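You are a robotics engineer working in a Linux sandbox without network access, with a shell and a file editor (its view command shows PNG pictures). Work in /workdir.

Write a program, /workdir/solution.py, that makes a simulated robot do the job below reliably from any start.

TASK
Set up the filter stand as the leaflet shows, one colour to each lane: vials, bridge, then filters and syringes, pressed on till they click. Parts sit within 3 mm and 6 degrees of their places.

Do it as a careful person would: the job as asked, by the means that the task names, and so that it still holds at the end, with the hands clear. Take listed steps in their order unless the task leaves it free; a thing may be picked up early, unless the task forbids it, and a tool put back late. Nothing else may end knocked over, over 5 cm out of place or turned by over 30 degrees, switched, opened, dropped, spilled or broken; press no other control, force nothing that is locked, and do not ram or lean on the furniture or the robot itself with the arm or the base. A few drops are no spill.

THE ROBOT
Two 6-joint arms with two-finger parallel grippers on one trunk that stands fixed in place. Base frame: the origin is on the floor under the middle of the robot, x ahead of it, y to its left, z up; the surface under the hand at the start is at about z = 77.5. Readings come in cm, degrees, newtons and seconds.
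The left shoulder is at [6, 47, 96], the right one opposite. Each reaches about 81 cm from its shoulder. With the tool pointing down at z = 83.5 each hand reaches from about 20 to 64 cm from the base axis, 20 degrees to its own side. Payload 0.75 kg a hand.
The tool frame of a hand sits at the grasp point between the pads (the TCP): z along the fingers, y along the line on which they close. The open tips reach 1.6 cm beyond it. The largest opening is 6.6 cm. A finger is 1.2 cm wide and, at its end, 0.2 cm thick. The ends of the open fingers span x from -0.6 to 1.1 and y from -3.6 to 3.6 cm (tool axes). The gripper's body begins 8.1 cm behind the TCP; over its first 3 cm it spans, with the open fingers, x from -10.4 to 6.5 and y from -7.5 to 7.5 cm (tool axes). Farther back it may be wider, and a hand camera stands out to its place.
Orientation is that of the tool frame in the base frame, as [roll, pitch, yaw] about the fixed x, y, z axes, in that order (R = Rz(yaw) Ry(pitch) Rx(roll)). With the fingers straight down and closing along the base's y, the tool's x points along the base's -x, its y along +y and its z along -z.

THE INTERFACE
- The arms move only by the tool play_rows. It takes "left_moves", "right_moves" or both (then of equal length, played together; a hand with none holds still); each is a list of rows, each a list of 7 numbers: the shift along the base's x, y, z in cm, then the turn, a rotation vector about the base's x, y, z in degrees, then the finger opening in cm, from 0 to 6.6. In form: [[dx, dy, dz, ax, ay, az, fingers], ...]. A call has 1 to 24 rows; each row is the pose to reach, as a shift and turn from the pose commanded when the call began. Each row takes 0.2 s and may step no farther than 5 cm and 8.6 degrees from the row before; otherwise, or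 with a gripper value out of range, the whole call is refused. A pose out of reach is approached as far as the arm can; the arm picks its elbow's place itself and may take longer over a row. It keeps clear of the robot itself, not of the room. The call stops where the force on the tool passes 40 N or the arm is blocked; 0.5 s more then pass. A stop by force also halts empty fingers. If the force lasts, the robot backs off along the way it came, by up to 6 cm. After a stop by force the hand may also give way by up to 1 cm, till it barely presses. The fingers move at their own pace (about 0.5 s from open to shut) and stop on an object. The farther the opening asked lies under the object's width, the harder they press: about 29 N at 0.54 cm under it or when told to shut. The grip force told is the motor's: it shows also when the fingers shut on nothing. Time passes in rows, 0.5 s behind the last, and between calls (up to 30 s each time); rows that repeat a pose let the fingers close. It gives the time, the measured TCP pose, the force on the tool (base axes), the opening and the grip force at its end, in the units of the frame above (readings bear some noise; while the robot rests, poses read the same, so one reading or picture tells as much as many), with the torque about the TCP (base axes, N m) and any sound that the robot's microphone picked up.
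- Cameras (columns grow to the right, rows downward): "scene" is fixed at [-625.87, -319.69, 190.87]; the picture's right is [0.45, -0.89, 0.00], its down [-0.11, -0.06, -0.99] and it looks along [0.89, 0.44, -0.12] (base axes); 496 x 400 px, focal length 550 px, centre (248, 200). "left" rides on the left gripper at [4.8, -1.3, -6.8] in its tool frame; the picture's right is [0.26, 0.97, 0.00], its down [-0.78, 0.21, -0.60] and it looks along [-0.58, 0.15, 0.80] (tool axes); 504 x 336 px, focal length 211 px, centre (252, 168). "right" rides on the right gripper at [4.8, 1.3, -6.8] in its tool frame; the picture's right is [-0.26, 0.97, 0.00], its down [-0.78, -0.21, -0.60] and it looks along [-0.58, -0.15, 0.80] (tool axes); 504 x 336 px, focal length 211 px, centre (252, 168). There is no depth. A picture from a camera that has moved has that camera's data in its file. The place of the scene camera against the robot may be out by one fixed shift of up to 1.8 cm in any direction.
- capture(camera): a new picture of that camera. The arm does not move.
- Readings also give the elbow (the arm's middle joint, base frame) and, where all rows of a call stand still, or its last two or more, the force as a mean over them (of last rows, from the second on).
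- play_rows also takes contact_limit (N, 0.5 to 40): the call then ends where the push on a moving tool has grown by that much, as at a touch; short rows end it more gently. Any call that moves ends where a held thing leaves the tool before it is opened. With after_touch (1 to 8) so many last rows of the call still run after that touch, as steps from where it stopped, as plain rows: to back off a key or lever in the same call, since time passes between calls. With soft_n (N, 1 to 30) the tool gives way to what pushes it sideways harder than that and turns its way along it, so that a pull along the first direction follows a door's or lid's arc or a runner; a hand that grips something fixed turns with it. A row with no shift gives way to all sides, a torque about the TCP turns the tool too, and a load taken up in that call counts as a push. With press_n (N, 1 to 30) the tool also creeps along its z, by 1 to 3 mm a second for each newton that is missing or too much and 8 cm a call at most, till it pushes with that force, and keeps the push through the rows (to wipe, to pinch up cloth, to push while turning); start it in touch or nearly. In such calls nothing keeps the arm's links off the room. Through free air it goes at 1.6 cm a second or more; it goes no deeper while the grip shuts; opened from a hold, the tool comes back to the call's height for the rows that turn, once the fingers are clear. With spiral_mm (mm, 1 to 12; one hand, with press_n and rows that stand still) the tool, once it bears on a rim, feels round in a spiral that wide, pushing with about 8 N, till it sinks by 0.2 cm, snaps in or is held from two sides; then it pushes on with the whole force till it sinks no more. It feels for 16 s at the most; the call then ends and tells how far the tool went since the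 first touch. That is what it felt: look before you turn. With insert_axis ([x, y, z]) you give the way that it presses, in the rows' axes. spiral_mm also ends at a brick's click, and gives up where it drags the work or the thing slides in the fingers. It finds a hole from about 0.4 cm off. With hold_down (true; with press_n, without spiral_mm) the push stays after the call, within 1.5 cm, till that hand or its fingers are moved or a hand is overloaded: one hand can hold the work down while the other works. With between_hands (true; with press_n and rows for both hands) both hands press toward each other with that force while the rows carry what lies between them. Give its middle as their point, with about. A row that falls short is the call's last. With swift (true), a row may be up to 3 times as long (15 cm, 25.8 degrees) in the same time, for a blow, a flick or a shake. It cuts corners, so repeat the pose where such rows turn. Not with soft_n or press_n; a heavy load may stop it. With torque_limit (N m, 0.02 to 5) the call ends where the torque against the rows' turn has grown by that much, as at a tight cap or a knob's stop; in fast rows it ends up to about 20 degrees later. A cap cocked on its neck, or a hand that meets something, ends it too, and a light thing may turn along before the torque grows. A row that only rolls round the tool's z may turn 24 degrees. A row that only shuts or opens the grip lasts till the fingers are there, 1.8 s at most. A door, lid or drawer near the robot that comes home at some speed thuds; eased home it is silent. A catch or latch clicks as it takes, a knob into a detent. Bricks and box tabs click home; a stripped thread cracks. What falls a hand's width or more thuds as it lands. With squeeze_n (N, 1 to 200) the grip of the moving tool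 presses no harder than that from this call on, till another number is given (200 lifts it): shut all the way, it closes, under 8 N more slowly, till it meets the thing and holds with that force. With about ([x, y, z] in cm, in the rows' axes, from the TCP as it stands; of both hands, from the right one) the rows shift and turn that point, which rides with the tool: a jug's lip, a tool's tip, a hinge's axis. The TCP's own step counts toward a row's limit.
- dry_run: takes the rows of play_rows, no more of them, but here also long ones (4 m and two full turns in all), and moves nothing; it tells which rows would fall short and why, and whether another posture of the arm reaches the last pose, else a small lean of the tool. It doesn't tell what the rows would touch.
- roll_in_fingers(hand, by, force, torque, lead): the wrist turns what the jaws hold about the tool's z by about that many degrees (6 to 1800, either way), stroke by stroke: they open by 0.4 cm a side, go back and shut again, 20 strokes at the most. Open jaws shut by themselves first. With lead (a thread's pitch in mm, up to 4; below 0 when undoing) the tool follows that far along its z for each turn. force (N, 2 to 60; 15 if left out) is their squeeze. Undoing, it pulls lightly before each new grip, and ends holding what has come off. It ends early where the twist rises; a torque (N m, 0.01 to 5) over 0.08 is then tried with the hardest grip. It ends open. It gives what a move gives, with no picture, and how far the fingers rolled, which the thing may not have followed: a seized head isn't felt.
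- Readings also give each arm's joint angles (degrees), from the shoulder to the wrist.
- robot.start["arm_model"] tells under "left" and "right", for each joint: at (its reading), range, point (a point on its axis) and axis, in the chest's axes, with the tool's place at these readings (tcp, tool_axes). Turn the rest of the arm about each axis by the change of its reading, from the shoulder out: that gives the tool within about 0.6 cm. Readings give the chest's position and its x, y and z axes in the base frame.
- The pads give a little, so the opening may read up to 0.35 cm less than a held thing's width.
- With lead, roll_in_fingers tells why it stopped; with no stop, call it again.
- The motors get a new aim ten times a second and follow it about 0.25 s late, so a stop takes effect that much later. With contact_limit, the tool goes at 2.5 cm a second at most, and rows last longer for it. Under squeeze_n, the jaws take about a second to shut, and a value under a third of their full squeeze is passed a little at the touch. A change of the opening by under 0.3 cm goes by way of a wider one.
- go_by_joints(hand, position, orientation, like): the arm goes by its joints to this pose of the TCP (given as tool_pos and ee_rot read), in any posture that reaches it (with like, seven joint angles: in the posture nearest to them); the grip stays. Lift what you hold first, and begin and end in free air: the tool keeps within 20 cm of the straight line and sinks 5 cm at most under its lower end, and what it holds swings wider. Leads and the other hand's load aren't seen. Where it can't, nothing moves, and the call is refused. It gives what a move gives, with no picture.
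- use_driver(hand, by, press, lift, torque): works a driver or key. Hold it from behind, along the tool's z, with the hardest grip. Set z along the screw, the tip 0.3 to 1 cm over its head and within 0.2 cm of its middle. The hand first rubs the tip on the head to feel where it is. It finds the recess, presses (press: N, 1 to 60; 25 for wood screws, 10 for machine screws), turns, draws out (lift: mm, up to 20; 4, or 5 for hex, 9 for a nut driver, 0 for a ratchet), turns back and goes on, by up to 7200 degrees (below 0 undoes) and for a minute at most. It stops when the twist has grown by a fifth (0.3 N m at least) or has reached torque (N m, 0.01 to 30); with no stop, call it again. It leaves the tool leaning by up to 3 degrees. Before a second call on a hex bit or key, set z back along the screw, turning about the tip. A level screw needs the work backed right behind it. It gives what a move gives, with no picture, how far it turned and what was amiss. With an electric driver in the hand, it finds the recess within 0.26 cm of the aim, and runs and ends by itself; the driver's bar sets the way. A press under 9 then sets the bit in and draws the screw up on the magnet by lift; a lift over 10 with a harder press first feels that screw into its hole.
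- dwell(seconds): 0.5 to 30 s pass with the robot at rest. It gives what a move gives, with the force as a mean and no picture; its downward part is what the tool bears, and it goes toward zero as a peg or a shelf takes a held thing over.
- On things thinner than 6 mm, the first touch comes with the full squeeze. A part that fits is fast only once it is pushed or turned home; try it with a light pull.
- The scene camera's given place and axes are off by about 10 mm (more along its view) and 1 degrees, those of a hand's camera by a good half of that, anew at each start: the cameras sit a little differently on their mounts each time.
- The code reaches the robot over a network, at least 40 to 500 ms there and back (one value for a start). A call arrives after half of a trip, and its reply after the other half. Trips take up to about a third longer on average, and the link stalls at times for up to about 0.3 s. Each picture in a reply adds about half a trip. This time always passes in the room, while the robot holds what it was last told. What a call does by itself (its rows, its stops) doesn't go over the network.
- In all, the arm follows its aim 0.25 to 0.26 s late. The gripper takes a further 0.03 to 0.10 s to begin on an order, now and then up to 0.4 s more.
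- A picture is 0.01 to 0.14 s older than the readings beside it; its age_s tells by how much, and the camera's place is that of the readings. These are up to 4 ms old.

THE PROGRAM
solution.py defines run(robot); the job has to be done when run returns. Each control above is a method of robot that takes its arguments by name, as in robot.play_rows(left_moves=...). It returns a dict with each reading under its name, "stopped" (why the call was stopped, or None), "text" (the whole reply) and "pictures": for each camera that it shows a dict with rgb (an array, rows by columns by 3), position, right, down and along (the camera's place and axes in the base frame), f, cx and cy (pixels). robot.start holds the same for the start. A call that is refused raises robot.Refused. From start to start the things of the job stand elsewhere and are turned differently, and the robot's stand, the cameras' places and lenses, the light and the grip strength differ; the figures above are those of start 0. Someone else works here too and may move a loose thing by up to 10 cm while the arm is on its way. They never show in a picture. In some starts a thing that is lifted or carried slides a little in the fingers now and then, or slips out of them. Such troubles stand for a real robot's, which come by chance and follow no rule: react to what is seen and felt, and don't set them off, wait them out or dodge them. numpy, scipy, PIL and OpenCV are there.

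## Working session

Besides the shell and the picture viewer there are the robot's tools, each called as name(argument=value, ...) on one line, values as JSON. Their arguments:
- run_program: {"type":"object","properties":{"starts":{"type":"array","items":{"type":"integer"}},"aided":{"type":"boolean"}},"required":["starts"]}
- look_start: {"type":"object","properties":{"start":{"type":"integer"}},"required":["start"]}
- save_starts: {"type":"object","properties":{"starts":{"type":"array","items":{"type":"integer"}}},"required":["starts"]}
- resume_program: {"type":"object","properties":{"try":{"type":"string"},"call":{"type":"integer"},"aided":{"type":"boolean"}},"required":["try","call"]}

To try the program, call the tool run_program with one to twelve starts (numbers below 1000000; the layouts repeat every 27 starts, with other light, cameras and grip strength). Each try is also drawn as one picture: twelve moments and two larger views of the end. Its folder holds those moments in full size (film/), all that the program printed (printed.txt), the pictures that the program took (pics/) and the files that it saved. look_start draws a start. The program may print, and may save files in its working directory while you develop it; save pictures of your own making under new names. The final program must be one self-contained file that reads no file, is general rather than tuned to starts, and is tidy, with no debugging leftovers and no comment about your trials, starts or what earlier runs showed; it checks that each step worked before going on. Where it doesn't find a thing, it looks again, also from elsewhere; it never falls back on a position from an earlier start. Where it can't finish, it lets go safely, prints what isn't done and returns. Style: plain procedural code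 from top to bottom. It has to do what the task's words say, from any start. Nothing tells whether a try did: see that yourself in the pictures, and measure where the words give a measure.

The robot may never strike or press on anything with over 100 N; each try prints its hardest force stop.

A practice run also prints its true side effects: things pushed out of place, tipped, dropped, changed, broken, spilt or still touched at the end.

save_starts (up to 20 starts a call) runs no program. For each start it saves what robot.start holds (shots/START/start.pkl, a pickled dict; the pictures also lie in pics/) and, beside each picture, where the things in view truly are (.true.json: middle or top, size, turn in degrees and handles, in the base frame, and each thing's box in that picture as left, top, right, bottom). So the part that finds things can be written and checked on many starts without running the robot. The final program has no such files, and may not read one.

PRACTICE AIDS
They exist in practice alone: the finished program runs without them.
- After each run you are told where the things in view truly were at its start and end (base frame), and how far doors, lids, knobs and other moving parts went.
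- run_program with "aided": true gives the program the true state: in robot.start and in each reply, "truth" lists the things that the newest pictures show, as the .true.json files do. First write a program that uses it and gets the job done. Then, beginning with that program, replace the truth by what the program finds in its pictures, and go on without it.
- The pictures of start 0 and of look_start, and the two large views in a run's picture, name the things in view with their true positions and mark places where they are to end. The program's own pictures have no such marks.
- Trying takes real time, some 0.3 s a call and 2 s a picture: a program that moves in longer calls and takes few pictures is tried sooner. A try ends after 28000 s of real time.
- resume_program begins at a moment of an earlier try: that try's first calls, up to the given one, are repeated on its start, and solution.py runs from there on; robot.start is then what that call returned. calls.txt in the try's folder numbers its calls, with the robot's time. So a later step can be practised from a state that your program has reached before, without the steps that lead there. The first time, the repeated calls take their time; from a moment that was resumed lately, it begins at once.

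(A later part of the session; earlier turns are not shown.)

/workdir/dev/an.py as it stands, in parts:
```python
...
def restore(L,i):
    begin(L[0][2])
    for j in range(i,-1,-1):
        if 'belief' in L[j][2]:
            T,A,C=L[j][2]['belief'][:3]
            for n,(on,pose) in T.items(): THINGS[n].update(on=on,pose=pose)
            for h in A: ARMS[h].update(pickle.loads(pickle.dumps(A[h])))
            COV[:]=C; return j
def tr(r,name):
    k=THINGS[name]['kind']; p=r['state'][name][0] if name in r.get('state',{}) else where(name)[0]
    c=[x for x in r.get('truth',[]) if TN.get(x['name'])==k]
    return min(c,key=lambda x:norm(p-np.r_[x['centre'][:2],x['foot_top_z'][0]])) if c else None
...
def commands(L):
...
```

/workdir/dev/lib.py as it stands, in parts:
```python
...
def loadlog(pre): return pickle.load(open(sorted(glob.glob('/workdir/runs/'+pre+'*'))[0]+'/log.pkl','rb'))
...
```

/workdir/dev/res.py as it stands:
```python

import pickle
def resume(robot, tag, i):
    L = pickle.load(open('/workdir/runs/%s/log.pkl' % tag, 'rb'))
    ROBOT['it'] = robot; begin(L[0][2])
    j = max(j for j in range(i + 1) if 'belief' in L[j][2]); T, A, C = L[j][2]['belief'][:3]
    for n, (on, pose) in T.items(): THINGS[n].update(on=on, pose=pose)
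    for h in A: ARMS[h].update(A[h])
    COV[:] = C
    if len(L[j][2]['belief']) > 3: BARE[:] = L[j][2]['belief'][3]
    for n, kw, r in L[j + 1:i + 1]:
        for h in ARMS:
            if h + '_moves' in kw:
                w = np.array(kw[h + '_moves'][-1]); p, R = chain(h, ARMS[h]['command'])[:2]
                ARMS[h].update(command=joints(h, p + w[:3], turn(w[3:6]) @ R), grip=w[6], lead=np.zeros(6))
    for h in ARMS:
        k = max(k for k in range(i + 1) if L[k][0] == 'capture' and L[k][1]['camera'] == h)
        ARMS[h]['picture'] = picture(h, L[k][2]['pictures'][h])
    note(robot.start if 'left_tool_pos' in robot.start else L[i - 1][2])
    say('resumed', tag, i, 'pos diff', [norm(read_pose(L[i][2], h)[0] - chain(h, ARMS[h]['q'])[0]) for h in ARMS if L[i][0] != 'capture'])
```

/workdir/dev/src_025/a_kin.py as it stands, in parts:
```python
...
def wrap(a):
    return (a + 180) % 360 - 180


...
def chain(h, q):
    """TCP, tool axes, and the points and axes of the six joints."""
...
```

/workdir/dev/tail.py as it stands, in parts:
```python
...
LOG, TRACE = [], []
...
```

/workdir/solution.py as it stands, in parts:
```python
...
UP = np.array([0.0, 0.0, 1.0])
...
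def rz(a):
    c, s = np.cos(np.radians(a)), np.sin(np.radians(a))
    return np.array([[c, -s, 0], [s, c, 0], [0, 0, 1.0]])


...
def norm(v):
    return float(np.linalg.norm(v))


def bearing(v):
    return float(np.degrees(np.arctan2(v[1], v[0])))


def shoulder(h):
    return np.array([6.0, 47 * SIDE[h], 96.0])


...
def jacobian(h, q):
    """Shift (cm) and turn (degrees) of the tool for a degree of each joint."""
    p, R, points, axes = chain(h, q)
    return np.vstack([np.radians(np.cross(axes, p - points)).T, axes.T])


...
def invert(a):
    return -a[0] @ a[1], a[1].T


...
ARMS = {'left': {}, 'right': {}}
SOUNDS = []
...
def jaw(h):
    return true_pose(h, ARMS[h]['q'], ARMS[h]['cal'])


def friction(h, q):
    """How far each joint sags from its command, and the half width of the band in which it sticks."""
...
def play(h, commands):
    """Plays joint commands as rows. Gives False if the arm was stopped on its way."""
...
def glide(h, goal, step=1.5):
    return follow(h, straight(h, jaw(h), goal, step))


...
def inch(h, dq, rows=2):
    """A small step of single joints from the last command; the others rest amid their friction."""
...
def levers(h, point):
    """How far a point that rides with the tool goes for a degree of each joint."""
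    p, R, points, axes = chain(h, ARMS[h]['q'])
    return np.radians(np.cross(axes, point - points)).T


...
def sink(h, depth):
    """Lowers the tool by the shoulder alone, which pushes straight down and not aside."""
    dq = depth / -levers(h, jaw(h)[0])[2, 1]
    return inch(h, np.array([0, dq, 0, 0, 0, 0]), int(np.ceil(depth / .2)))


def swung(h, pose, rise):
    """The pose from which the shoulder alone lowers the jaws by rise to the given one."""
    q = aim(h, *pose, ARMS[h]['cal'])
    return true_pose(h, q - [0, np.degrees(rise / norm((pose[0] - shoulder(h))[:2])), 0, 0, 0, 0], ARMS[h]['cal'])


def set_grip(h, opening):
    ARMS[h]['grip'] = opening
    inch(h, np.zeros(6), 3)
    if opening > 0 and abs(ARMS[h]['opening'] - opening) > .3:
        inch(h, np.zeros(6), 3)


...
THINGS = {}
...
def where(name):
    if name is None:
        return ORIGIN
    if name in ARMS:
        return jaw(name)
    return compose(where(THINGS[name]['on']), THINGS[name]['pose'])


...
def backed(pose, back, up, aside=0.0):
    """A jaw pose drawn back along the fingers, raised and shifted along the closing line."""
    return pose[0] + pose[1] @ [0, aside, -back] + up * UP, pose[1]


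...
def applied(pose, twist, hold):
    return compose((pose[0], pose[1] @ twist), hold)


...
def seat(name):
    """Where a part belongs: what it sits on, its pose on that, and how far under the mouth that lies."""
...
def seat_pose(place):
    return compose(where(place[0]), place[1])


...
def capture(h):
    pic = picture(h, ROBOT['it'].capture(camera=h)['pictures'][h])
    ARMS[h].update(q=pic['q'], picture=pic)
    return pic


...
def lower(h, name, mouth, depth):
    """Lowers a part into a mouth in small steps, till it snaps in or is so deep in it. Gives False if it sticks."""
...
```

```bash
cd /workdir && cat > dev/x11.py <<'E'

def run(robot):
    resume(robot, '027_start112', 309)
    h, name = 'right', 'blue syringe'; place = seat(name); g = seat_pose(place); A = rz(bearing(g[0] - shoulder(h)))
    B = where('bridge')[1]
    def st():
        p = where(name); r = LOG[-1][2]
        T = [(x['name'][:4], x['centre'], x['tilt'], x.get('turn_deg', x.get('turn'))) for x in r.get('truth', []) if x['name'] in ('disc filter', 'sample syringe') and norm(np.array(x['centre'][:2]) - g[0][:2]) < 3 or x['name'] in ('port bridge', 'filter stand')]
        return np.r_[(p[0] - g[0]) @ B, np.degrees(p[1][:, 2] @ B)[:2]], T, r.get(h + '_wrist_force'), r.get('heard')
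    print('bridge bearing', bearing(B[:, 0]), 'radial', bearing(A[:, 0]), LOG[0][2]['truth'][0])
    SOUNDS.clear()
    set_grip(h, 2.4); print('open', *st())
    inch(h, np.zeros(6), 5); print('wait', *st())
    set_grip(h, 0); print('shut', *st())
    sink(h, .3); print('press', *st())
    start = jaw(h)
    for d in (.2, .4, .6, .8, 1.0, 1.3):
        if SOUNDS: break
        glide(h, (start[0] + B[:, 0] * d - .2 * UP, start[1]), .2); print('side', d, *st())
    glide(h, start, .2); print('back', *st())
    glide(h, backed(start, 0, 1.5), .4); print('up', *st())
    glide(h, backed(start, 0, 1.5), .4); print('up', *st())
    SOUNDS.clear()
    lower(h, name, g[0] + .72 * UP, 1.3); print('lower', *st(), SOUNDS)
    for _ in range(3):
        sink(h, .25); print('more', *st())
    glide(h, backed(start, 0, 1.5), .4); print('up', *st())
E
cat src/*.py dev/res.py dev/x11.py dev/tail.py > solution.py
```

```text
(no output)
```

resume_program(try="027_start112", call=309, aided=true)

```text
start 112: the program ran to its end; ended at 617 s after 36 calls; force stops 0; side effects: fs syringe blue is still touched; picture: runs/029_start112/film.png
truly, at the start (base frame, cm): filter stand middle [51.0, 7.9, 82.5], turned 101.0 degrees; port bridge middle [37.7, -0.4, 79.3], turned 92.0 degrees; collecting vial middle [69.6, 35.4, 80.3], turned -106.0 degrees; disc filter middle [45.5, -23.6, 79.9], turned -79.0 degrees; sample syringe middle [64.2, -36.2, 84.4], turned -72.0 degrees; disc filter middle [47.4, -33.8, 79.9], turned -79.0 degrees; sample syringe middle [62.6, -31.2, 84.4], turned -72.0 degrees; disc filter middle [44.5, -18.5, 79.9], turned -79.0 degrees; sample syringe middle [59.4, -21.4, 84.4], turned -72.0 degrees; disc filter middle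 [46.5, -28.7, 79.9], turned -79.0 degrees; sample syringe middle [61.0, -26.3, 84.4], turned -72.0 degrees; filter block middle [46.0, -26.1, 78.5], turned -79.0 degrees; syringe block middle [61.8, -28.8, 79.9], turned -72.0 degrees
truly, at the end (base frame, cm): filter stand middle [51.0, 7.9, 82.5], turned 101.0 degrees; port bridge middle [51.0, 7.8, 86.4], turned 101.0 degrees; collecting vial middle [52.3, 0.5, 81.0], turned 51.0 degrees; collecting vial middle [51.4, 5.4, 81.0], turned -112.0 degrees; collecting vial middle [50.6, 10.4, 81.0], turned -34.0 degrees; collecting vial middle [49.5, 15.2, 81.0], turned -33.0 degrees; disc filter middle [51.4, 5.4, 88.9], turned 34.0 degrees; disc filter middle [50.5, 10.3, 88.9], turned 34.0 degrees; disc filter middle [49.7, 15.0, 90.0], turned -7.0 degrees; sample syringe middle [49.6, 15.2, 96.8], turned -32.0 degrees; vial tray middle [54.0, 32.0, 78.1], turned -90.0 degrees; filter leaflet middle [84.2, 30.8, 90.8], turned -87.0 degrees
49.6, 15.4, 88.9], 4, None), ('samp', [49.7, 15.8, 95.7], 4, None)] [-9.3, -23.4, 2.1] None
side 0.8 [ 0.38 -0.34 -0.48  1.54 -1.16] [('filt', [51.0, 7.9, 82.5], 0, None), ('port', [51.0, 7.9, 86.4], 0, None), ('disc', [49.6, 15.4, 88.9], 5, None), ('samp', [49.8, 15.9, 95.7], 5, None)] [-7.9, -21.5, 3.7] None
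side 1.0 [ 0.55 -0.48 -0.5   1.69 -1.02] [('filt', [51.0, 7.9, 82.5], 0, None), ('port', [51.0, 7.9, 86.4], 0, None), ('disc', [49.6, 15.5, 88.9], 7, None), ('samp', [49.9, 16.2, 95.7], 7, None)] [-9.6, -23.1, 1.2] None
side 1.3 [ 0.71 -0.57 -0.45  1.76 -0.96] [('filt', [51.0, 7.9, 82.5], 0, None), ('port', [51.0, 7.9, 86.4], 0, None), ('disc', [49.6, 15.5, 89.0], 8, None), ('samp', [50.0, 16.4, 95.7], 8, None)] [-8.5, -23.5, 3.1] None
back [ 0.09  0.04 -0.26  0.98 -1.55] [('filt', [51.0, 7.9, 82.5], 0, None), ('port', [50.9, 7.8, 86.4], 0, None), ('disc', [49.5, 15.2, 89.1], 3, None), ('samp', [49.5, 15.5, 95.9], 3, None)] [12.1, 26.7, -4.5] None
up [-0.11 -0.19  1.16  1.19 -1.33] [('filt', [51.0, 7.9, 82.5], 0, None), ('port', [50.9, 7.8, 86.4], 0, None), ('disc', [49.8, 15.1, 90.5], 2, None), ('samp', [49.8, 15.4, 97.3], 2, None)] [0.0, 1.0, -6.3] None
up [ 0.16  0.07  1.25  1.1  -1.4 ] [('filt', [51.0, 7.9, 82.5], 0, None), ('port', [50.9, 7.8, 86.4], 0, None), ('disc', [49.5, 15.3, 90.6], 2, None), ('samp', [49.5, 15.6, 97.4], 2, None)] [4.8, 8.6, -4.3] None
lower [ 0.03  0.09 -0.47  1.74 -1.93] [('filt', [51.0, 7.9, 82.5], 0, None), ('port', [51.0, 7.8, 86.4], 0, None), ('disc', [49.6, 15.2, 88.9], 2, None), ('samp', [49.5, 15.5, 95.7], 2, None)] [3.1, 7.0, 5.9] None []
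more [ 0.03  0.09 -0.47  1.87 -1.8 ] [('filt', [51.0, 7.9, 82.5], 0, None), ('port', [51.0, 7.8, 86.4], 0, None), ('disc', [49.6, 15.2, 88.9], 2, None), ('samp', [49.5, 15.5, 95.7], 2, None)] [-4.9, -7.4, 4.9] None
more [ 0.04  0.08 -0.47  1.67 -1.86] [('filt', [51.0, 7.9, 82.5], 0, None), ('port', [51.0, 7.8, 86.4], 0, None), ('disc', [49.6, 15.2, 88.9], 2, None), ('samp', [49.5, 15.5, 95.7], 2, None)] [0.1, 0.3, 6.9] None
more [ 0.05  0.08 -0.48  1.93 -1.85] [('filt', [51.0, 7.9, 82.5], 0, None), ('port', [51.0, 7.8, 86.4], 0, None), ('disc', [49.6, 15.2, 88.9], 2, None), ('samp', [49.5, 15.5, 95.7], 3, None)] [-8.5, -17.7, 6.2] None
up [-0.2   0.05  0.62  1.64 -2.12] [('filt', [51.0, 7.9, 82.5], 0, None), ('port', [51.0, 7.8, 86.4], 0, None), ('disc', [49.7, 15.0, 90.0], 2, None), ('samp', [49.6, 15.2, 96.8], 2, None)] [2.3, 6.4, -6.4] None
calls 37 cpu 1 heard ['snap, pop']
```

```bash
cd /workdir && cat runs/029_start112/printed.txt | head -9; cat > dev/d9.py <<'E'
exec(open('/workdir/dev/an.py').read())
for tag in sys.argv[1:]:
    L=loadlog(tag); C=commands(L)
    for i,(n,kw,r) in enumerate(L):
        if n!='play_rows' or 'snap' not in str(r.get('heard')): continue
        names=[k for k in r['state'] if os.environ.get('K','syringe') in k]
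        if not names: continue
        name=names[0]; j=restore(L,i); h=C[i][0]; g=seat_pose(seat(name)); A=where('bridge')[1]
        def st(k):
            p=L[k][2]['state'][name]; return np.r_[(p[0]-g[0])@A, np.degrees(p[1][:,2]@A)[:2]]
        def tt(k):
            x=tr(L[k][2],name); return (x['tilt'], x['centre']) if x else None
        R=chain(h,C[i][2])[1]
        print(tag[-3:],i,h[0],name[:3],'rad%+4.0f tool%+4.0f r%.0f'%(wrap(bearing(g[0]-shoulder(h))-bearing(A[:,0])),wrap(bearing(R[:,2])-bearing(A[:,0])),norm((g[0]-shoulder(h))[:2])),st(i-1),st(i)[2:],tt(i-1),tt(i),'F',np.round(np.array(L[i-1][2][h+'_wrist_force'])@A),np.round(np.array(r[h+'_wrist_force'])@A),'gf',r[h+'_finger_force'],'POP'*('pop' in r['heard']))
E
python3 dev/d9.py 027_start112 027_start114 027_start119 027_start131 027_start127 027_start134 027_start115 027_start121 | sed 's/  */ /g'
```

```text
bridge bearing 101.31409445568846 radial 55.52341660310519 {'name': 'filter stand', 'centre': [51.0, 7.9, 82.5], 'size': [26.0, 10.0, 10.1], 'yaw': 101.0, 'tilt': 0, 'foot_top_z': [77.5, 87.6]}
open [-0.07 -0.   -0.38  1.22 -1.31] [('filt', [51.0, 7.9, 82.5], 0, None), ('port', [51.0, 7.9, 86.4], 0, None), ('disc', [49.6, 15.3, 88.9], 0, None), ('samp', [49.6, 15.3, 95.7], 0, None)] [-2.6, -7.0, 2.3] None
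wait [-0.04  0.01 -0.46  1.29 -1.38] [('filt', [51.0, 7.9, 82.5], 0, None), ('port', [51.0, 7.9, 86.4], 0, None), ('disc', [49.6, 15.3, 88.9], 0, None), ('samp', [49.6, 15.3, 95.7], 0, None)] [-2.6, -6.2, 2.6] None
shut [-0.03  0.01 -0.48  1.29 -1.39] [('filt', [51.0, 7.9, 82.5], 0, None), ('port', [51.0, 7.9, 86.4], 0, None), ('disc', [49.6, 15.3, 88.9], 0, None), ('samp', [49.6, 15.3, 95.7], 0, None)] [-4.3, -9.1, 3.5] None
press [-0.02 -0.02 -0.49  1.26 -1.29] [('filt', [51.0, 7.9, 82.5], 0, None), ('port', [51.0, 7.9, 86.4], 0, None), ('disc', [49.6, 15.3, 88.9], 0, None), ('samp', [49.6, 15.4, 95.7], 0, None)] [-6.6, -15.3, 9.4] None
side 0.2 [ 0.14 -0.1  -0.47  1.45 -1.25] [('filt', [51.0, 7.9, 82.5], 0, None), ('port', [51.0, 7.9, 86.4], 0, None), ('disc', [49.6, 15.4, 88.9], 2, None), ('samp', [49.6, 15.6, 95.7], 2, None)] [-10.4, -23.3, 2.5] None
side 0.4 [ 0.24 -0.21 -0.48  1.44 -1.12] [('filt', [51.0, 7.9, 82.5], 0, None), ('port', [51.0, 7.9, 86.4], 0, None), ('disc', [49.6, 15.4, 88.9], 3, None), ('samp', [49.7, 15.7, 95.7], 3, None)] [-6.2, -12.6, 2.9] None
side 0.6 [ 0.32 -0.26 -0.46  1.63 -1.05] [('filt', [51.0, 7.9, 82.5], 0, None), ('port', [51.0, 7.9, 86.4], 0, None), ('disc', [49.6, 15.4, 88.9], 4, None), ('samp', [49.7, 15.8, 95.7], 4, None)] [-9.3, -23.4, 2.1] None
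side 0.8 [ 0.38 -0.34 -0.48  1.54 -1.16] [('filt', [51.0, 7.9, 82.5], 0, None), ('port', [51.0, 7.9, 86.4], 0, None), ('disc', [49.6, 15.4, 88.9], 5, None), ('samp', [49.8, 15.9, 95.7], 5, None)] [-7.9, -21.5, 3.7] None
112 309 r blu rad -46 tool -58 r76 [-0.04 -0.03 0.11 1.02 -1.09] [ 0.02 0.89 -1.19] (1, [49.7, 15.4, 95.8]) (1, [49.7, 15.5, 95.7]) F [-4. 3. 5.] [-2. 1. 3.] gf 30.9 POP
112 563 r gre rad -49 tool -67 r73 [-0.03 -0.03 0.09 0.79 -1.11] [ 0.03 1.14 -1.21] (1, [50.6, 10.4, 95.8]) (2, [50.6, 10.5, 95.7]) F [-8. 7. 4.] [-16. 15. 3.] gf 31.9 POP
112 940 r yel rad -52 tool -32 r70 [ 0.01 -0.01 0.21 0.62 -1.36] [ 0.01 0.91 -1.85] (1, [51.6, 5.6, 95.9]) (2, [51.6, 5.5, 95.7]) F [ 1. -3. 5.] [-5. 9. 3.] gf 30.5 
112 975 r red rad -55 tool -41 r67 [-0.06 -0.13 0.12 0.59 -1.37] [ 0.04 0.58 -1.54] (1, [52.6, 0.6, 95.8]) (1, [52.6, 0.6, 95.7]) F [ 1. -2. 6.] [-6. 10. 3.] gf 31.1 
114 465 r blu rad+161 tool+146 r77 [ 0.05 0.01 0.1 -0.79 0.51] [ 0. -1.02 0.59] (1, [55.6, 12.1, 95.8]) (1, [55.6, 12.2, 95.7]) F [ 9. -1. 6.] [16. -2. 7.] gf 24.4 POP
119 681 r gre rad +48 tool +67 r65 [-0.05 0.02 0.14 1.51 1.21] [0.06 1.51 1.21] (2, [58.0, -7.2, 95.8]) (2, [58.0, -7.2, 95.7]) F [-4. -4. 2.] [2. 1. 5.] gf 33.0 
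119 710 r yel rad +51 tool +34 r62 [-0.06 -0.14 0.19 1.24 0.95] [0.02 1.21 1.01] (1, [53.0, -6.5, 95.8]) (1, [53.0, -6.5, 95.7]) F [-2. -2. 2.] [ -7. -10. 2.] gf 33.2 POP
119 1034 r red rad +55 tool +65 r59 [-0.02 -0.01 0.13 1.03 1.84] [0.05 1.11 1.81] (2, [48.0, -5.5, 95.8]) (2, [48.0, -5.5, 95.7]) F [2. 2. 6.] [-6. -8. 3.] gf 33.4 
119 1064 r blu rad +45 tool +90 r69 [-0.04 -0.02 0.11 1.16 1.35] [0. 1.05 1.36] (2, [62.8, -8.1, 95.8]) (2, [62.8, -8.1, 95.7]) F [-13. -8. 2.] [2. 1. 4.] gf 33.1 
131 308 r red rad+145 tool+153 r68 [ 0.01 0. 0.16 -1.3 0.59] [ 0.07 -1.27 0.65] (2, [48.2, 5.7, 95.8]) (2, [48.2, 5.8, 95.7]) F [ 9. -8. 2.] [ 6. -3. 5.] gf 32.6 
131 336 r yel rad+142 tool+144 r64 [ 0.1 -0.06 0.14 -1.23 1.37] [ 0.06 -1.15 1.31] (2, [48.0, 0.7, 95.8]) (2, [48.0, 0.7, 95.7]) F [ 3. -2. 4.] [0. 1. 8.] gf 33.0 
131 366 r gre rad+139 tool+161 r60 [-0.06 -0.01 0.27 -1.06 1. ] [ 0.06 -1.36 1.04] (1, [47.7, -4.2, 95.9]) (2, [47.7, -4.3, 95.7]) F [-0. 1. 4.] [ 4. -6. 3.] gf 32.9 
131 389 r blu rad+136 tool+152 r56 [ 0.04 0.03 0.25 -1.23 0.88] [ 0.02 -1.43 1.17] (2, [47.4, -9.3, 95.9]) (2, [47.4, -9.3, 95.7]) F [ 2. -2. 3.] [ 4. -5. 1.] gf 32.7 
127 338 r red rad -61 tool +11 r59 [-0.09 -0. 0.15 0.7 -1.21] [ 0.04 0.41 -1.25] (1, [53.4, -13.0, 95.8]) (1, [53.4, -13.0, 95.7]) F [-0. -1. 5.] [0. 2. 5.] gf 32.8 
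134 375 l blu rad+158 tool-123 r54 [-0. 0.02 0.13 -1.09 0.05] [-0.01 -1.15 0.09] (1, [51.7, 17.5, 95.8]) (1, [51.7, 17.5, 95.7]) F [ 3. -2. 2.] [13. -9. 2.] gf 20.6 
134 431 l red rad+162 tool+125 r69 [ 0.07 -0.09 0.02 -1.02 0.04] [-0.05 -1.1 -0.04] (1, [66.5, 14.9, 95.8]) (1, [66.5, 14.9, 95.7]) F [13. -2. 3.] [18. -1. 3.] gf 21.2 
134 457 l yel rad+161 tool+102 r64 [ 0.03 0.01 0.03 -1.39 -0.17] [-0.06 -1.21 -0.51] (2, [61.6, 15.7, 95.8]) (1, [61.6, 15.7, 95.7]) F [ 6. -1. 5.] [ 7. -1. 6.] gf 20.8 
115 346 r gre rad -81 tool -81 r71 [-0.05 -0. 0.13 1.14 -0.57] [ 0.05 1.13 -0.88] (1, [53.4, 5.0, 95.8]) (1, [53.5, 5.1, 95.7]) F [-2. 10. 5.] [-2. 22. 3.] gf 33.0 
115 566 r yel rad -85 tool -72 r70 [-0.02 -0.01 0.14 -0.01 -1.39] [ 0.07 -0. -1.48] (1, [56.6, 1.1, 95.8]) (1, [56.6, 1.1, 95.7]) F [-0. 8. 2.] [ 1. 21. 1.] gf 33.0 
115 590 r red rad -89 tool -68 r70 [ 0.01 -0.12 0.55 0.36 -0.61] [ 0.04 0.35 -1.25] (0, [59.6, -2.8, 96.2]) (1, [59.6, -2.9, 95.7]) F [-1. -4. 6.] [ 2. 14. 0.] gf 33.1 
121 357 r red rad -55 tool -80 r62 [-0.03 0.05 0.15 1.03 -0.18] [ 0.01 1.03 -0.18] (1, [52.3, -5.6, 95.8]) (1, [52.3, -5.6, 95.7]) F [-1. 1. 4.] [-8. 8. 3.] gf 33.0 
121 381 r blu rad -45 tool -63 r71 [-0.04 0.06 0.11 0.67 -1.37] [ 0.02 0.77 -1.43] (1, [50.5, 9.3, 95.8]) (1, [50.5, 9.3, 95.7]) F [-3. 2. 5.] [-16. 12. 3.] gf 32.9 
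121 606 r yel rad -52 tool-103 r65 [-0.02 -0.02 0.1 0.67 -1.26] [-0.01 0.72 -1.37] (1, [51.9, -0.7, 95.8]) (1, [51.9, -0.7, 95.7]) F [-2. 2. 3.] [-17. 13. 1.] gf 33.0 
```

```bash
cd /workdir && cat > dev/d10.py <<'E'
exec(open('/workdir/dev/an.py').read())
for tag in sys.argv[1:]:
    L=loadlog(tag); C=commands(L)
    for i,(n,kw,r) in enumerate(L):
        if n!='play_rows' or 'snap' not in str(r.get('heard')): continue
        names=[k for k in r['state'] if 'syringe' in k]
        if not names: continue
        name=names[0]; j=restore(L,i); h=C[i][0]; g=seat_pose(seat(name))
        def tt(k,nm):
            return [(x['yaw'],x['tilt'],x['centre'][2]) for x in L[k][2].get('truth',[]) if x['name']==nm and norm(np.array(x['centre'][:2])-g[0][:2])<1.5]
        last=[x['yaw'] for m in L[:i] for x in m[2].get('truth',[]) if x['name']=='disc filter' and norm(np.array(x['centre'][:2])-g[0][:2])<1.5][-1:]
        nxt=[x['yaw'] for m in L[i:] for x in m[2].get('truth',[]) if x['name']=='disc filter' and norm(np.array(x['centre'][:2])-g[0][:2])<1.5][:1]
        print(tag[-3:],i,name[:3],tt(i-1,'sample syringe'),tt(i,'sample syringe'),last,nxt,'br %.0f'%bearing(where('bridge')[1][:,0]),'T',np.array(L[i-1][2][h+'_wrist_torque']),np.array(r[h+'_wrist_torque']),'rows',len(kw[h+'_moves']),'POP'*('pop' in r['heard']))
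E
python3 dev/d10.py 027_start112 027_start114 027_start119 027_start131 027_start127 027_start134 027_start115 027_start121 | sed 's/  */ /g'
```

```text
112 309 blu [(-31.0, 1, 95.8)] [(-31.0, 1, 95.7)] [-6.0] [] br 101 T [-0.21 0.23 -0.21] [ 0.23 -0.02 0.21] rows 3 POP
112 563 gre [(-7.0, 1, 95.8)] [(-7.0, 2, 95.7)] [34.0] [] br 101 T [0.05 0.11 0.01] [ 0.17 -0.14 0.11] rows 3 POP
112 940 yel [(10.0, 1, 95.9)] [(9.0, 2, 95.7)] [34.0] [34.0] br 101 T [-0.23 0.12 0.28] [0.24 0. 0.12] rows 3 
112 975 red [(49.0, 1, 95.8)] [(49.0, 1, 95.7)] [10.0] [10.0] br 101 T [-0.33 0.23 0.16] [ 0.24 -0.13 -0.08] rows 3 
114 465 blu [(-50.0, 1, 95.8)] [(-50.0, 1, 95.7)] [-113.0] [] br -112 T [-0.02 0.09 -0.17] [0.11 0.06 0.17] rows 3 POP
119 681 gre [(-28.0, 2, 95.8)] [(-28.0, 2, 95.7)] [177.0] [177.0] br -10 T [ 0.06 0. -0.03] [-0.12 0.2 0.13] rows 3 
119 710 yel [(-68.0, 1, 95.8)] [(-68.0, 1, 95.7)] [-112.0] [-112.0] br -10 T [-0.21 0.16 -0.2 ] [ 0.16 -0.18 0.2 ] rows 3 POP
119 1034 red [(-27.0, 2, 95.8)] [(-27.0, 2, 95.7)] [176.0] [176.0] br -10 T [-0.26 0.23 0.1 ] [ 0.21 -0.22 -0.11] rows 3 
119 1064 blu [(4.0, 2, 95.8)] [(4.0, 2, 95.7)] [-15.0] [-15.0] br -10 T [ 0. -0.17 -0.26] [-0.18 -0.03 -0.05] rows 3 
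131 308 red [(-86.0, 2, 95.8)] [(-86.0, 2, 95.7)] [14.0] [14.0] br -93 T [-0.09 -0.02 0.03] [-0.26 0.17 0.03] rows 3 
131 336 yel [(-118.0, 2, 95.8)] [(-118.0, 2, 95.7)] [85.0] [85.0] br -93 T [-0.22 0.14 0. ] [-0.29 0.27 0.04] rows 3 
131 366 gre [(34.0, 1, 95.9)] [(34.0, 2, 95.7)] [-162.0] [-162.0] br -93 T [-0.19 0.23 0.28] [ 0.14 -0.2 -0.17] rows 3 
131 389 blu [(98.0, 2, 95.9)] [(98.0, 2, 95.7)] [-2.0] [-2.0] br -93 T [-0.08 0.22 0.11] [ 0.24 -0.09 0.06] rows 3 
127 338 red [(4.0, 1, 95.8)] [(4.0, 1, 95.7)] [172.0] [172.0] br 97 T [0. 0.18 0.23] [-0.13 -0.15 -0.07] rows 3 
134 375 blu [(-37.0, 1, 95.8)] [(-37.0, 1, 95.7)] [-58.0] [-58.0] br 170 T [-0.05 0.11 0.06] [-0.23 -0.25 -0.23] rows 3 
134 431 red [(-149.0, 1, 95.8)] [(-149.0, 1, 95.7)] [-82.0] [-82.0] br 170 T [0.1 0. 0.01] [ 0.1 -0.18 0.15] rows 3 
134 457 yel [(-157.0, 2, 95.8)] [(-157.0, 1, 95.7)] [-17.0] [-17.0] br 170 T [ 0.15 0.05 -0.06] [ 0.05 -0.12 0.08] rows 3 
115 346 gre [(4.0, 1, 95.8)] [(4.0, 1, 95.7)] [-172.0] [-172.0] br 128 T [-0.29 0.21 0.01] [ 0.16 -0.13 0. ] rows 3 
115 566 yel [(21.0, 1, 95.8)] [(20.0, 1, 95.7)] [75.0] [75.0] br 128 T [-0.13 0. 0.03] [ 0.34 -0.29 -0.05] rows 3 
115 590 red [(20.0, 0, 96.2)] [(20.0, 1, 95.7)] [-172.0] [-172.0] br 128 T [-0.34 0.22 0.09] [ 0.04 -0.16 -0.06] rows 3 
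121 357 red [(-91.0, 1, 95.8)] [(-91.0, 1, 95.7)] [174.0] [174.0] br 97 T [-0.04 0.04 -0.07] [ 0.22 -0.19 0.13] rows 3 
121 381 blu [(-62.0, 1, 95.8)] [(-62.0, 1, 95.7)] [6.0] [6.0] br 97 T [-0.15 0.18 -0.13] [ 0.22 -0.23 0.18] rows 3 
121 606 yel [(-98.0, 1, 95.8)] [(-98.0, 1, 95.7)] [22.0] [22.0] br 97 T [ 0.03 0.12 -0.05] [ 0.2 -0.17 0.17] rows 3 
```

```bash
cd /workdir && python3 - <<'E'
exec(open('/workdir/dev/an.py').read())
for tag,a,b in (('027_start131',305,313),('027_start131',334,341),('027_start131',387,394),('027_start119',679,686),('027_start119',708,712)):
    L=loadlog(tag)
    for i in range(a,b):
        r=L[i][2]
        print(i,L[i][0],r.get('right_opening'),[(x['name'][:4],x['centre'],x['tilt']) for x in r.get('truth',[]) if x['name'] in('sample syringe','disc filter','port bridge') and x['centre'][2]>85],r.get('heard') or '')
    print()
E
```

```text
305 play_rows 1.54 [('port', [47.7, -1.9, 86.4], 0), ('disc', [48.1, 5.6, 88.9], 0), ('samp', [48.2, 5.7, 96.1], 1), ('disc', [47.6, -4.4, 88.9], 0)] 
306 play_rows 1.54 [('port', [47.7, -1.9, 86.4], 0), ('disc', [48.1, 5.6, 88.9], 0), ('samp', [48.2, 5.7, 95.8], 2), ('disc', [47.6, -4.4, 88.9], 0)] 
307 play_rows 1.54 [('port', [47.7, -1.9, 86.4], 0), ('disc', [48.1, 5.6, 88.9], 0), ('samp', [48.2, 5.7, 95.8], 2), ('disc', [47.6, -4.4, 88.9], 0)] 
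308 play_rows 1.54 [('port', [47.7, -1.9, 86.4], 0), ('disc', [48.1, 5.6, 88.9], 0), ('samp', [48.2, 5.8, 95.7], 2), ('disc', [47.6, -4.3, 88.9], 0)] snap
309 play_rows 3.24 [('port', [47.7, -1.8, 86.4], 0), ('disc', [48.1, 5.6, 88.9], 0), ('samp', [48.1, 5.6, 95.7], 0), ('disc', [47.6, -4.3, 88.9], 0)] 
310 play_rows 3.24 [('port', [47.7, -1.8, 86.4], 0), ('disc', [48.1, 5.6, 88.9], 0), ('samp', [48.1, 5.6, 95.7], 0), ('disc', [47.6, -4.3, 88.9], 0)] 
311 capture None [('port', [47.7, -1.8, 86.4], 0), ('disc', [48.1, 5.6, 88.9], 0), ('samp', [48.1, 5.6, 95.7], 0), ('disc', [47.9, 0.6, 88.9], 0), ('disc', [47.6, -4.3, 88.9], 0)] 
312 play_rows 3.54 [('port', [47.7, -1.8, 86.4], 0), ('disc', [48.1, 5.6, 88.9], 0), ('samp', [48.1, 5.6, 95.7], 0), ('disc', [47.9, 0.6, 88.9], 0), ('disc', [47.6, -4.3, 88.9], 0)] 

334 play_rows 1.56 [('port', [47.7, -1.9, 86.4], 0), ('disc', [48.1, 5.6, 88.9], 0), ('samp', [48.1, 5.6, 95.7], 0), ('disc', [47.8, 0.6, 88.9], 0), ('samp', [48.0, 0.7, 95.8], 2), ('disc', [47.6, -4.4, 88.9], 0)] 
335 play_rows 1.56 [('port', [47.7, -1.9, 86.4], 0), ('disc', [48.1, 5.6, 88.9], 0), ('samp', [48.1, 5.6, 95.7], 0), ('disc', [47.8, 0.6, 88.9], 0), ('samp', [48.0, 0.7, 95.8], 2), ('disc', [47.6, -4.4, 88.9], 0)] 
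336 play_rows 1.56 [('port', [47.7, -1.9, 86.4], 0), ('disc', [48.1, 5.6, 88.9], 0), ('samp', [48.2, 5.6, 95.7], 0), ('disc', [47.9, 0.6, 88.9], 0), ('samp', [48.0, 0.7, 95.7], 2), ('disc', [47.6, -4.4, 88.9], 0)] snap
337 play_rows 3.15 [('port', [47.7, -1.9, 86.4], 0), ('disc', [48.1, 5.6, 88.9], 0), ('samp', [48.1, 5.6, 95.7], 0), ('disc', [47.9, 0.6, 88.9], 0), ('samp', [47.9, 0.6, 95.7], 0), ('disc', [47.6, -4.4, 88.9], 0)] 
338 play_rows 3.15 [('port', [47.7, -1.9, 86.4], 0), ('disc', [48.1, 5.6, 88.9], 0), ('samp', [48.1, 5.6, 95.7], 0), ('disc', [47.9, 0.6, 88.9], 0), ('samp', [47.9, 0.6, 95.7], 0), ('disc', [47.6, -4.4, 88.9], 0)] 
339 capture None [('port', [47.7, -1.9, 86.4], 0), ('disc', [48.1, 5.6, 88.9], 0), ('samp', [48.1, 5.6, 95.7], 0), ('disc', [47.9, 0.6, 88.9], 0), ('samp', [47.9, 0.6, 95.7], 0), ('disc', [47.6, -4.4, 88.9], 0)] 
340 play_rows 3.56 [('port', [47.7, -1.9, 86.4], 0), ('disc', [48.1, 5.6, 88.9], 0), ('samp', [48.1, 5.6, 95.7], 0), ('disc', [47.9, 0.6, 88.9], 0), ('samp', [47.9, 0.6, 95.7], 0), ('disc', [47.6, -4.4, 88.9], 0)] 

387 play_rows 1.59 [('port', [47.7, -1.9, 86.4], 0), ('disc', [48.1, 5.6, 88.9], 0), ('samp', [48.1, 5.6, 95.7], 0), ('disc', [47.8, 0.6, 88.9], 0), ('samp', [47.8, 0.6, 95.7], 0), ('disc', [47.6, -4.4, 88.9], 0), ('samp', [47.6, -4.4, 95.7], 0), ('disc', [47.3, -9.4, 88.9], 0), ('samp', [47.4, -9.3, 96.1], 1)] 
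388 play_rows 1.59 [('port', [47.7, -1.9, 86.4], 0), ('disc', [48.1, 5.6, 88.9], 0), ('samp', [48.1, 5.6, 95.7], 0), ('disc', [47.9, 0.6, 88.9], 0), ('samp', [47.9, 0.6, 95.7], 0), ('disc', [47.6, -4.4, 88.9], 0), ('samp', [47.6, -4.4, 95.7], 0), ('disc', [47.3, -9.4, 88.9], 0), ('samp', [47.4, -9.3, 95.9], 2)] 
389 play_rows 1.59 [('port', [47.7, -1.9, 86.4], 0), ('disc', [48.1, 5.6, 88.9], 0), ('samp', [48.2, 5.5, 95.7], 0), ('disc', [47.9, 0.6, 88.9], 0), ('samp', [47.9, 0.6, 95.7], 0), ('disc', [47.6, -4.4, 88.9], 0), ('samp', [47.6, -4.4, 95.7], 0), ('disc', [47.3, -9.4, 88.9], 0), ('samp', [47.4, -9.3, 95.7], 2)] snap
390 play_rows 3.17 [('port', [47.7, -1.9, 86.4], 0), ('disc', [48.1, 5.6, 88.9], 0), ('samp', [48.1, 5.6, 95.7], 0), ('disc', [47.9, 0.6, 88.9], 0), ('samp', [47.9, 0.6, 95.7], 0), ('disc', [47.6, -4.4, 88.9], 0), ('samp', [47.6, -4.4, 95.7], 0), ('disc', [47.3, -9.4, 88.9], 0), ('samp', [47.3, -9.4, 95.7], 0)] 
391 play_rows 3.17 [('port', [47.7, -1.9, 86.4], 0), ('disc', [48.1, 5.6, 88.9], 0), ('samp', [48.1, 5.6, 95.7], 0), ('disc', [47.9, 0.6, 88.9], 0), ('samp', [47.9, 0.6, 95.7], 0), ('disc', [47.6, -4.4, 88.9], 0), ('samp', [47.6, -4.4, 95.7], 0), ('disc', [47.3, -9.4, 88.9], 0), ('samp', [47.3, -9.4, 95.7], 0)] 
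392 capture None [('port', [47.7, -1.9, 86.4], 0), ('disc', [48.1, 5.6, 88.9], 0), ('samp', [48.1, 5.6, 95.7], 0), ('disc', [47.9, 0.6, 88.9], 0), ('samp', [47.9, 0.6, 95.7], 0), ('disc', [47.6, -4.4, 88.9], 0), ('samp', [47.6, -4.4, 95.7], 0), ('disc', [47.3, -9.4, 88.9], 0), ('samp', [47.3, -9.4, 95.7], 0)] 
393 play_rows 3.17 [('port', [47.7, -1.9, 86.4], 0), ('disc', [48.1, 5.6, 88.9], 0), ('samp', [48.1, 5.6, 95.7], 0), ('disc', [47.9, 0.6, 88.9], 0), ('samp', [47.9, 0.6, 95.7], 0), ('disc', [47.6, -4.4, 88.9], 0), ('samp', [47.6, -4.4, 95.7], 0), ('disc', [47.3, -9.4, 88.9], 0), ('samp', [47.3, -9.4, 95.7], 0)] 

679 play_rows 1.56 [('port', [55.3, -6.9, 86.4], 2), ('disc', [57.8, -7.3, 88.9], 2), ('samp', [58.0, -7.2, 95.9], 2), ('disc', [62.7, -8.2, 88.9], 2)] 
680 play_rows 1.56 [('port', [55.3, -6.9, 86.4], 1), ('disc', [57.8, -7.3, 88.9], 1), ('samp', [58.0, -7.2, 95.8], 2), ('disc', [62.7, -8.2, 88.9], 1)] 
681 play_rows 1.56 [('port', [55.3, -6.9, 86.4], 1), ('disc', [57.8, -7.3, 88.9], 1), ('samp', [58.0, -7.2, 95.7], 2), ('disc', [62.7, -8.2, 88.9], 1)] snap
682 play_rows 3.16 [('port', [55.3, -7.0, 86.4], 0), ('disc', [57.8, -7.4, 88.9], 0), ('samp', [57.8, -7.4, 95.7], 0), ('disc', [62.7, -8.3, 88.9], 0)] 
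683 play_rows 3.16 [('port', [55.3, -7.0, 86.4], 0), ('disc', [57.8, -7.4, 88.9], 0), ('samp', [57.8, -7.4, 95.7], 0), ('disc', [62.7, -8.3, 88.9], 0)] 
684 capture None [('port', [55.3, -7.0, 86.4], 0), ('disc', [57.8, -7.4, 88.9], 0), ('samp', [57.8, -7.4, 95.7], 0), ('disc', [62.7, -8.3, 88.9], 0)] 
685 play_rows 3.55 [('port', [55.3, -7.0, 86.4], 0), ('disc', [57.8, -7.4, 88.9], 0), ('samp', [57.8, -7.4, 95.7], 0), ('disc', [62.7, -8.3, 88.9], 0)] 

708 play_rows 1.52 [('port', [55.3, -7.0, 86.4], 0), ('disc', [52.8, -6.5, 88.9], 0), ('samp', [53.0, -6.6, 95.9], 1), ('disc', [57.8, -7.4, 88.9], 0), ('samp', [57.8, -7.5, 95.7], 0), ('disc', [62.7, -8.3, 88.9], 0)] 
709 play_rows 1.52 [('port', [55.3, -7.0, 86.4], 0), ('disc', [52.8, -6.5, 88.9], 0), ('samp', [53.0, -6.5, 95.8], 1), ('disc', [57.8, -7.4, 88.9], 0), ('samp', [57.8, -7.5, 95.7], 0), ('disc', [62.7, -8.3, 88.9], 0)] 
710 play_rows 1.52 [('port', [55.3, -7.0, 86.4], 0), ('disc', [52.9, -6.5, 88.9], 1), ('samp', [53.0, -6.5, 95.7], 1), ('disc', [57.8, -7.4, 88.9], 0), ('samp', [57.8, -7.4, 95.7], 0), ('disc', [62.7, -8.3, 88.9], 0)] snap, pop
711 play_rows 1.52 [('port', [55.3, -7.0, 86.4], 0), ('disc', [53.0, -6.4, 90.4], 1), ('samp', [53.0, -6.4, 97.2], 1), ('disc', [57.8, -7.4, 88.9], 0), ('samp', [57.8, -7.4, 95.7], 0), ('disc', [62.7, -8.3, 88.9], 0)] 
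```

```bash
cd /workdir && cat > dev/x12.py <<'E'

def run(robot):
    resume(robot, '027_start131', 308)
    h, name = 'right', 'red syringe'; place = seat(name); g = seat_pose(place); A = rz(bearing(g[0] - shoulder(h)))
    def st():
        p = where(name); r = LOG[-1][2]
        T = [(x['centre'], x['tilt'], int(x['yaw'])) for x in r.get('truth', []) if x['name'] in ('disc filter', 'sample syringe') and norm(np.array(x['centre'][:2]) - g[0][:2]) < 3]
        e = (ARMS[h]['q'] - ARMS[h]['command'] - friction(h, ARMS[h]['q'])[0])[:3]
        return '%s e%s %s F%s' % (np.r_[(p[0] - g[0]) @ A, np.degrees(p[1][:, 2] @ A)[:2], bearing((R0.T @ p[1])[:, 0])], e, str(T).replace(' ', ''), np.round(np.array(r.get(h + '_wrist_force')) @ A))
    R0 = where(name)[1]; twist = rz(bearing((g[1].T @ R0)[:, 0]))
    def jaws(rise, a=0): return backed(applied(seat_pose(place), twist @ rz(a), invert(THINGS[name]['pose'])), 0, rise)
    def yawstep(a):
        p = where(name)[0]; J = jacobian(h, ARMS[h]['q']); J[:3] = levers(h, p)
        return np.linalg.solve(J, [0, 0, 0, 0, 0, a])
    tests = [('side', np.array([.06, 0, 0, 0, 0, 0]), 22), ('pull', np.array([0, -.12, 0, 0, 0, 0]), 40), ('twist', yawstep(.5), 16), ('side-', np.array([-.06, 0, 0, 0, 0, 0]), 22), ('pull', np.array([0, -.12, 0, 0, 0, 0]), 40)]
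    print('yaw step', yawstep(.5))
    for label, dq, n in tests:
        SOUNDS.clear(); hist = [st()]
        for k in range(n):
            ARMS[h]['command'] = ARMS[h]['command']; play(h, [ARMS[h]['command'] + dq] * 2); hist.append(st())
            if SOUNDS: break
        print(label, k, SOUNDS); print('   ' + '\n   '.join([hist[0]] + hist[-3:]))
        if not SOUNDS:
            play(h, [ARMS[h]['command'] - dq * n / 4 * j for j in (1, 2, 3, 4, 4)]); print('   back', st(), SOUNDS)
            if not SOUNDS: continue
        for _ in range(3):
            SOUNDS.clear()
            glide(h, jaws(1.8), .6); glide(h, swung(h, jaws(0), 1.5), .6)
            lower(h, name, g[0] + .72 * UP, 1.3); print('   again', st(), SOUNDS)
            if SOUNDS: break
        if SOUNDS != ['snap']: break
E
cat src/*.py dev/res.py dev/x12.py dev/tail.py > solution.py
```

```text
(no output)
```

resume_program(try="027_start131", call=308, aided=true)

```text
start 131: the program ran to its end; ended at 620 s after 88 calls; force stops 0; side effects: log monitor was pushed out of place; fs syringe red is still touched; picture: runs/030_start131/film.png
truly, at the start (base frame, cm): filter stand middle [47.8, -1.9, 82.5], turned -93.0 degrees; port bridge middle [31.7, -2.7, 79.3], turned -90.0 degrees; collecting vial middle [56.5, 5.5, 80.3], turned 93.0 degrees; collecting vial middle [24.8, 10.5, 80.3], turned 43.0 degrees; collecting vial middle [31.3, 23.9, 80.3], turned 116.0 degrees; collecting vial middle [26.1, 33.5, 80.3], turned -126.0 degrees; sample syringe middle [55.1, -41.2, 84.4], turned -61.0 degrees; disc filter middle [32.2, -42.5, 79.9], turned -73.0 degrees; sample syringe middle [52.6, -36.6, 84.4], turned -61.0 degrees; sample syringe middle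 [47.5, -27.6, 84.4], turned -61.0 degrees; disc filter middle [30.7, -37.5, 79.9], turned -73.0 degrees; sample syringe middle [50.0, -32.1, 84.4], turned -61.0 degrees; filter block middle [29.9, -35.0, 78.5], turned -73.0 degrees; syringe block middle [51.3, -34.4, 79.9], turned -61.0 degrees; vial tray middle [44.0, 22.0, 78.1], turned -90.0 degrees; monitor middle [49.4, -71.6, 95.5], turned -102.0 degrees
truly, at the end (base frame, cm): filter stand middle [47.8, -1.9, 82.5], turned -93.0 degrees; port bridge middle [47.7, -1.8, 86.4], turned -93.0 degrees; collecting vial middle [48.2, 5.6, 81.0], turned 20.0 degrees; collecting vial middle [47.7, -4.4, 81.0], turned -6.0 degrees; collecting vial middle [47.4, -9.4, 81.0], turned 112.0 degrees; disc filter middle [48.3, 6.0, 89.6], turned 14.0 degrees; sample syringe middle [48.2, 5.8, 96.4], turned -86.0 degrees; vial tray middle [44.0, 22.0, 78.1], turned -90.0 degrees; filter leaflet middle [73.2, 15.9, 90.8], turned -100.0 degrees; syringe block middle [51.3, -34.4, 79.9], turned -61.0 degrees
yaw step [-0.14  0.05 -0.08  0.85  0.19 -1.15]
side 21 []
   [ 0.05 -0.02  0.08  1.49  0.14 -0.  ] e[-0.02 -1.27 -0.58] [([48.2,5.8,95.7],2,-86)] F[-7.  0.  5.]
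   [0.06 0.01 0.06 1.58 0.78 0.22] e[-1.01 -1.18 -0.82] [([48.2,5.8,95.7],1,-85)] F[ 3. -5.  8.]
   [0.12 0.07 0.07 1.29 0.67 0.49] e[-1.13 -1.21 -0.62] [([48.2,5.9,95.7],2,-85)] F[ 9. -5. 10.]
   [0.13 0.07 0.06 1.19 0.65 0.39] e[-1.17 -1.26 -0.48] [([48.2,5.9,95.7],2,-85)] F[11. -5. 10.]
   back [ 0.13  0.    0.05  1.27  0.24 -0.06] e[ 0.06 -1.23 -0.53] [([48.3,5.8,95.7],2,-86)] F[ 0. -0.  6.] []
pull 21 ['pop']
   [ 0.13  0.    0.05  1.27  0.24 -0.06] e[ 0.06 -1.23 -0.53] [([48.3,5.8,95.7],2,-86)] F[ 0. -0.  6.]
   [-0.1  -0.08  0.12  1.65  0.37 -0.02] e[ 0.01  0.87 -0.32] [([48.2,5.6,95.7],0,-86)] F[13. -1. -1.]
   [-0.08 -0.08  0.17  1.65  0.37 -0.12] e[ 0.03  0.99 -0.41] [([48.2,5.6,95.8],0,-86)] F[ 1.  1. -4.]
   [-0.09 -0.08  0.2   1.66  0.31 -0.05] e[-0.01  1.09 -0.44] [([48.2,5.6,95.8],0,-86)] F[-2.  1. -5.]
   again [ 0.15 -0.    0.75 -0.43  0.1  -0.06] e[ 0.08 -1.75 -0.07] [([48.2,5.7,96.4],2,-86)] F[-7.  1.  7.] []
   again [ 0.14  0.04  0.72 -0.4  -0.16  0.16] e[-0.07 -1.67 -0.29] [([48.1,5.7,96.4],2,-86)] F[-15.   0.   4.] []
   again [ 0.27  0.07  0.75 -0.69 -0.21  0.05] e[-0.08 -1.34 -0.21] [([48.2,5.8,96.4],2,-86)] F[-6.  0.  5.] []
calls 89 cpu 1 heard ['snap', 'pop']
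```

```bash
cd /workdir && cat > dev/x12.py <<'E'

def run(robot):
    resume(robot, '027_start131', 308)
    h, name = 'right', 'red syringe'; place = seat(name); g = seat_pose(place); A = rz(bearing(g[0] - shoulder(h)))
    def st():
        p = where(name); r = LOG[-1][2]
        T = [(x['centre'], x['tilt']) for x in r.get('truth', []) if x['name'] in ('disc filter', 'sample syringe') and norm(np.array(x['centre'][:2]) - g[0][:2]) < 3]
        e = (ARMS[h]['q'] - ARMS[h]['command'] - friction(h, ARMS[h]['q'])[0])[:3]
        return '%s e%s %s Fz%.0f' % (np.r_[(p[0] - g[0]) @ A, np.degrees(p[1][:, 2] @ A)[:2]], e[1:2], str(T).replace(' ', ''), r.get(h + '_wrist_force')[2])
    spot = where(name)[0].copy(); spot[2] = g[0][2]
    capture(h)
    for H in (0, .3, 1.2, 3, 0):
        SOUNDS.clear(); hist = [st()] if LOG[-1][0] != 'capture' else []
        play(h, [ARMS[h]['command'] + [0, -1.7, 0, 0, 0, 0]] * 2); hist.append(st())
        for k in range(25):
            if SOUNDS: break
            play(h, [ARMS[h]['command'] + [0, -.08, 0, 0, 0, 0]] * 2); hist.append(st())
        print('pull', k, SOUNDS); print('   ' + '\n   '.join(hist[-3:]))
        if H: play(h, [ARMS[h]['command'] + [0, -H / 1.19, 0, 0, 0, 0]] * 2)
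        ARMS[h]['lead'][1] = -1
        print(' lifted', H, st())
        SOUNDS.clear()
        lower(h, name, spot + .72 * UP, 1.3); print('   again', st(), SOUNDS)
        for _ in range(2):
            if not SOUNDS: sink(h, .25); print('   more', st(), SOUNDS)
        if not SOUNDS:
            glide(h, backed(jaw(h), 0, 1.6), .5); print('   up', st(), SOUNDS)
            lower(h, name, spot + .72 * UP, 1.3); print('   again', st(), SOUNDS)
        if SOUNDS != ['snap']: break
E
cat src/*.py dev/res.py dev/x12.py dev/tail.py > solution.py
```

```text
(no output)
```

resume_program(try="027_start131", call=308, aided=true)

```text
start 131: the program ran to its end; ended at 541 s after 21 calls; force stops 0; side effects: log monitor was pushed out of place; fs syringe red is still touched; picture: runs/031_start131/film.png
truly, at the start (base frame, cm): filter stand middle [47.8, -1.9, 82.5], turned -93.0 degrees; port bridge middle [31.7, -2.7, 79.3], turned -90.0 degrees; collecting vial middle [56.5, 5.5, 80.3], turned 93.0 degrees; collecting vial middle [24.8, 10.5, 80.3], turned 43.0 degrees; collecting vial middle [31.3, 23.9, 80.3], turned 116.0 degrees; collecting vial middle [26.1, 33.5, 80.3], turned -126.0 degrees; sample syringe middle [55.1, -41.2, 84.4], turned -61.0 degrees; disc filter middle [32.2, -42.5, 79.9], turned -73.0 degrees; sample syringe middle [52.6, -36.6, 84.4], turned -61.0 degrees; sample syringe middle [47.5, -27.6, 84.4], turned -61.0 degrees; disc filter middle [30.7, -37.5, 79.9], turned -73.0 degrees; sample syringe middle [50.0, -32.1, 84.4], turned -61.0 degrees; filter block middle [29.9, -35.0, 78.5], turned -73.0 degrees; syringe block middle [51.3, -34.4, 79.9], turned -61.0 degrees; vial tray middle [44.0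, 22.0, 78.1], turned -90.0 degrees; monitor middle [49.4, -71.6, 95.5], turned -102.0 degrees
truly, at the end (base frame, cm): filter stand middle [47.8, -1.9, 82.5], turned -93.0 degrees; port bridge middle [47.8, -1.8, 86.4], turned -93.0 degrees; collecting vial middle [48.2, 5.6, 81.0], turned 20.0 degrees; disc filter middle [48.0, 5.6, 89.6], turned 14.0 degrees; sample syringe middle [48.3, 5.8, 96.3], turned -86.0 degrees; vial tray middle [44.0, 22.0, 78.1], turned -90.0 degrees; filter leaflet middle [73.2, 15.9, 90.8], turned -100.0 degrees; syringe block middle [51.3, -34.4, 79.9], turned -61.0 degrees
pull 1 ['pop']
   [-0.01 -0.03  0.07  1.67  0.24] e[0.41] [([48.1,5.6,88.9],0),([48.2,5.7,95.7],1)] Fz-3
   [ 0.06 -0.06  0.24  1.48  0.14] e[0.45] [([48.2,5.7,89.1],1),([48.3,5.8,95.8],1)] Fz2
 lifted 0 [ 0.06 -0.06  0.24  1.48  0.14] e[0.45] [([48.2,5.7,89.1],1),([48.3,5.8,95.8],1)] Fz2
   again [ 0.29 -0.06  0.03  1.11  0.  ] e[-2.4] [([48.2,5.7,88.9],2),([48.4,5.9,95.7],2)] Fz9 []
   more [ 0.34 -0.05  0.03  0.99  0.06] e[-2.53] [([48.2,5.7,88.9],3),([48.4,5.9,95.7],3)] Fz14 []
   more [ 0.38 -0.04  0.02  0.91 -0.09] e[-2.7] [([48.2,5.7,88.9],3),([48.5,6.0,95.7],3)] Fz14 []
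   up [ 0.5  -0.01  1.37  1.18  0.15] e[1.86] [([48.3,5.9,90.2],3),([48.5,6.1,97.0],3)] Fz-8 []
   again [ 0.12  0.01  0.71  1.75 -0.3 ] e[-1.57] [([48.0,5.6,89.6],4),([48.3,5.8,96.3],4)] Fz8 []
calls 22 cpu 1 heard ['snap', 'pop']
```

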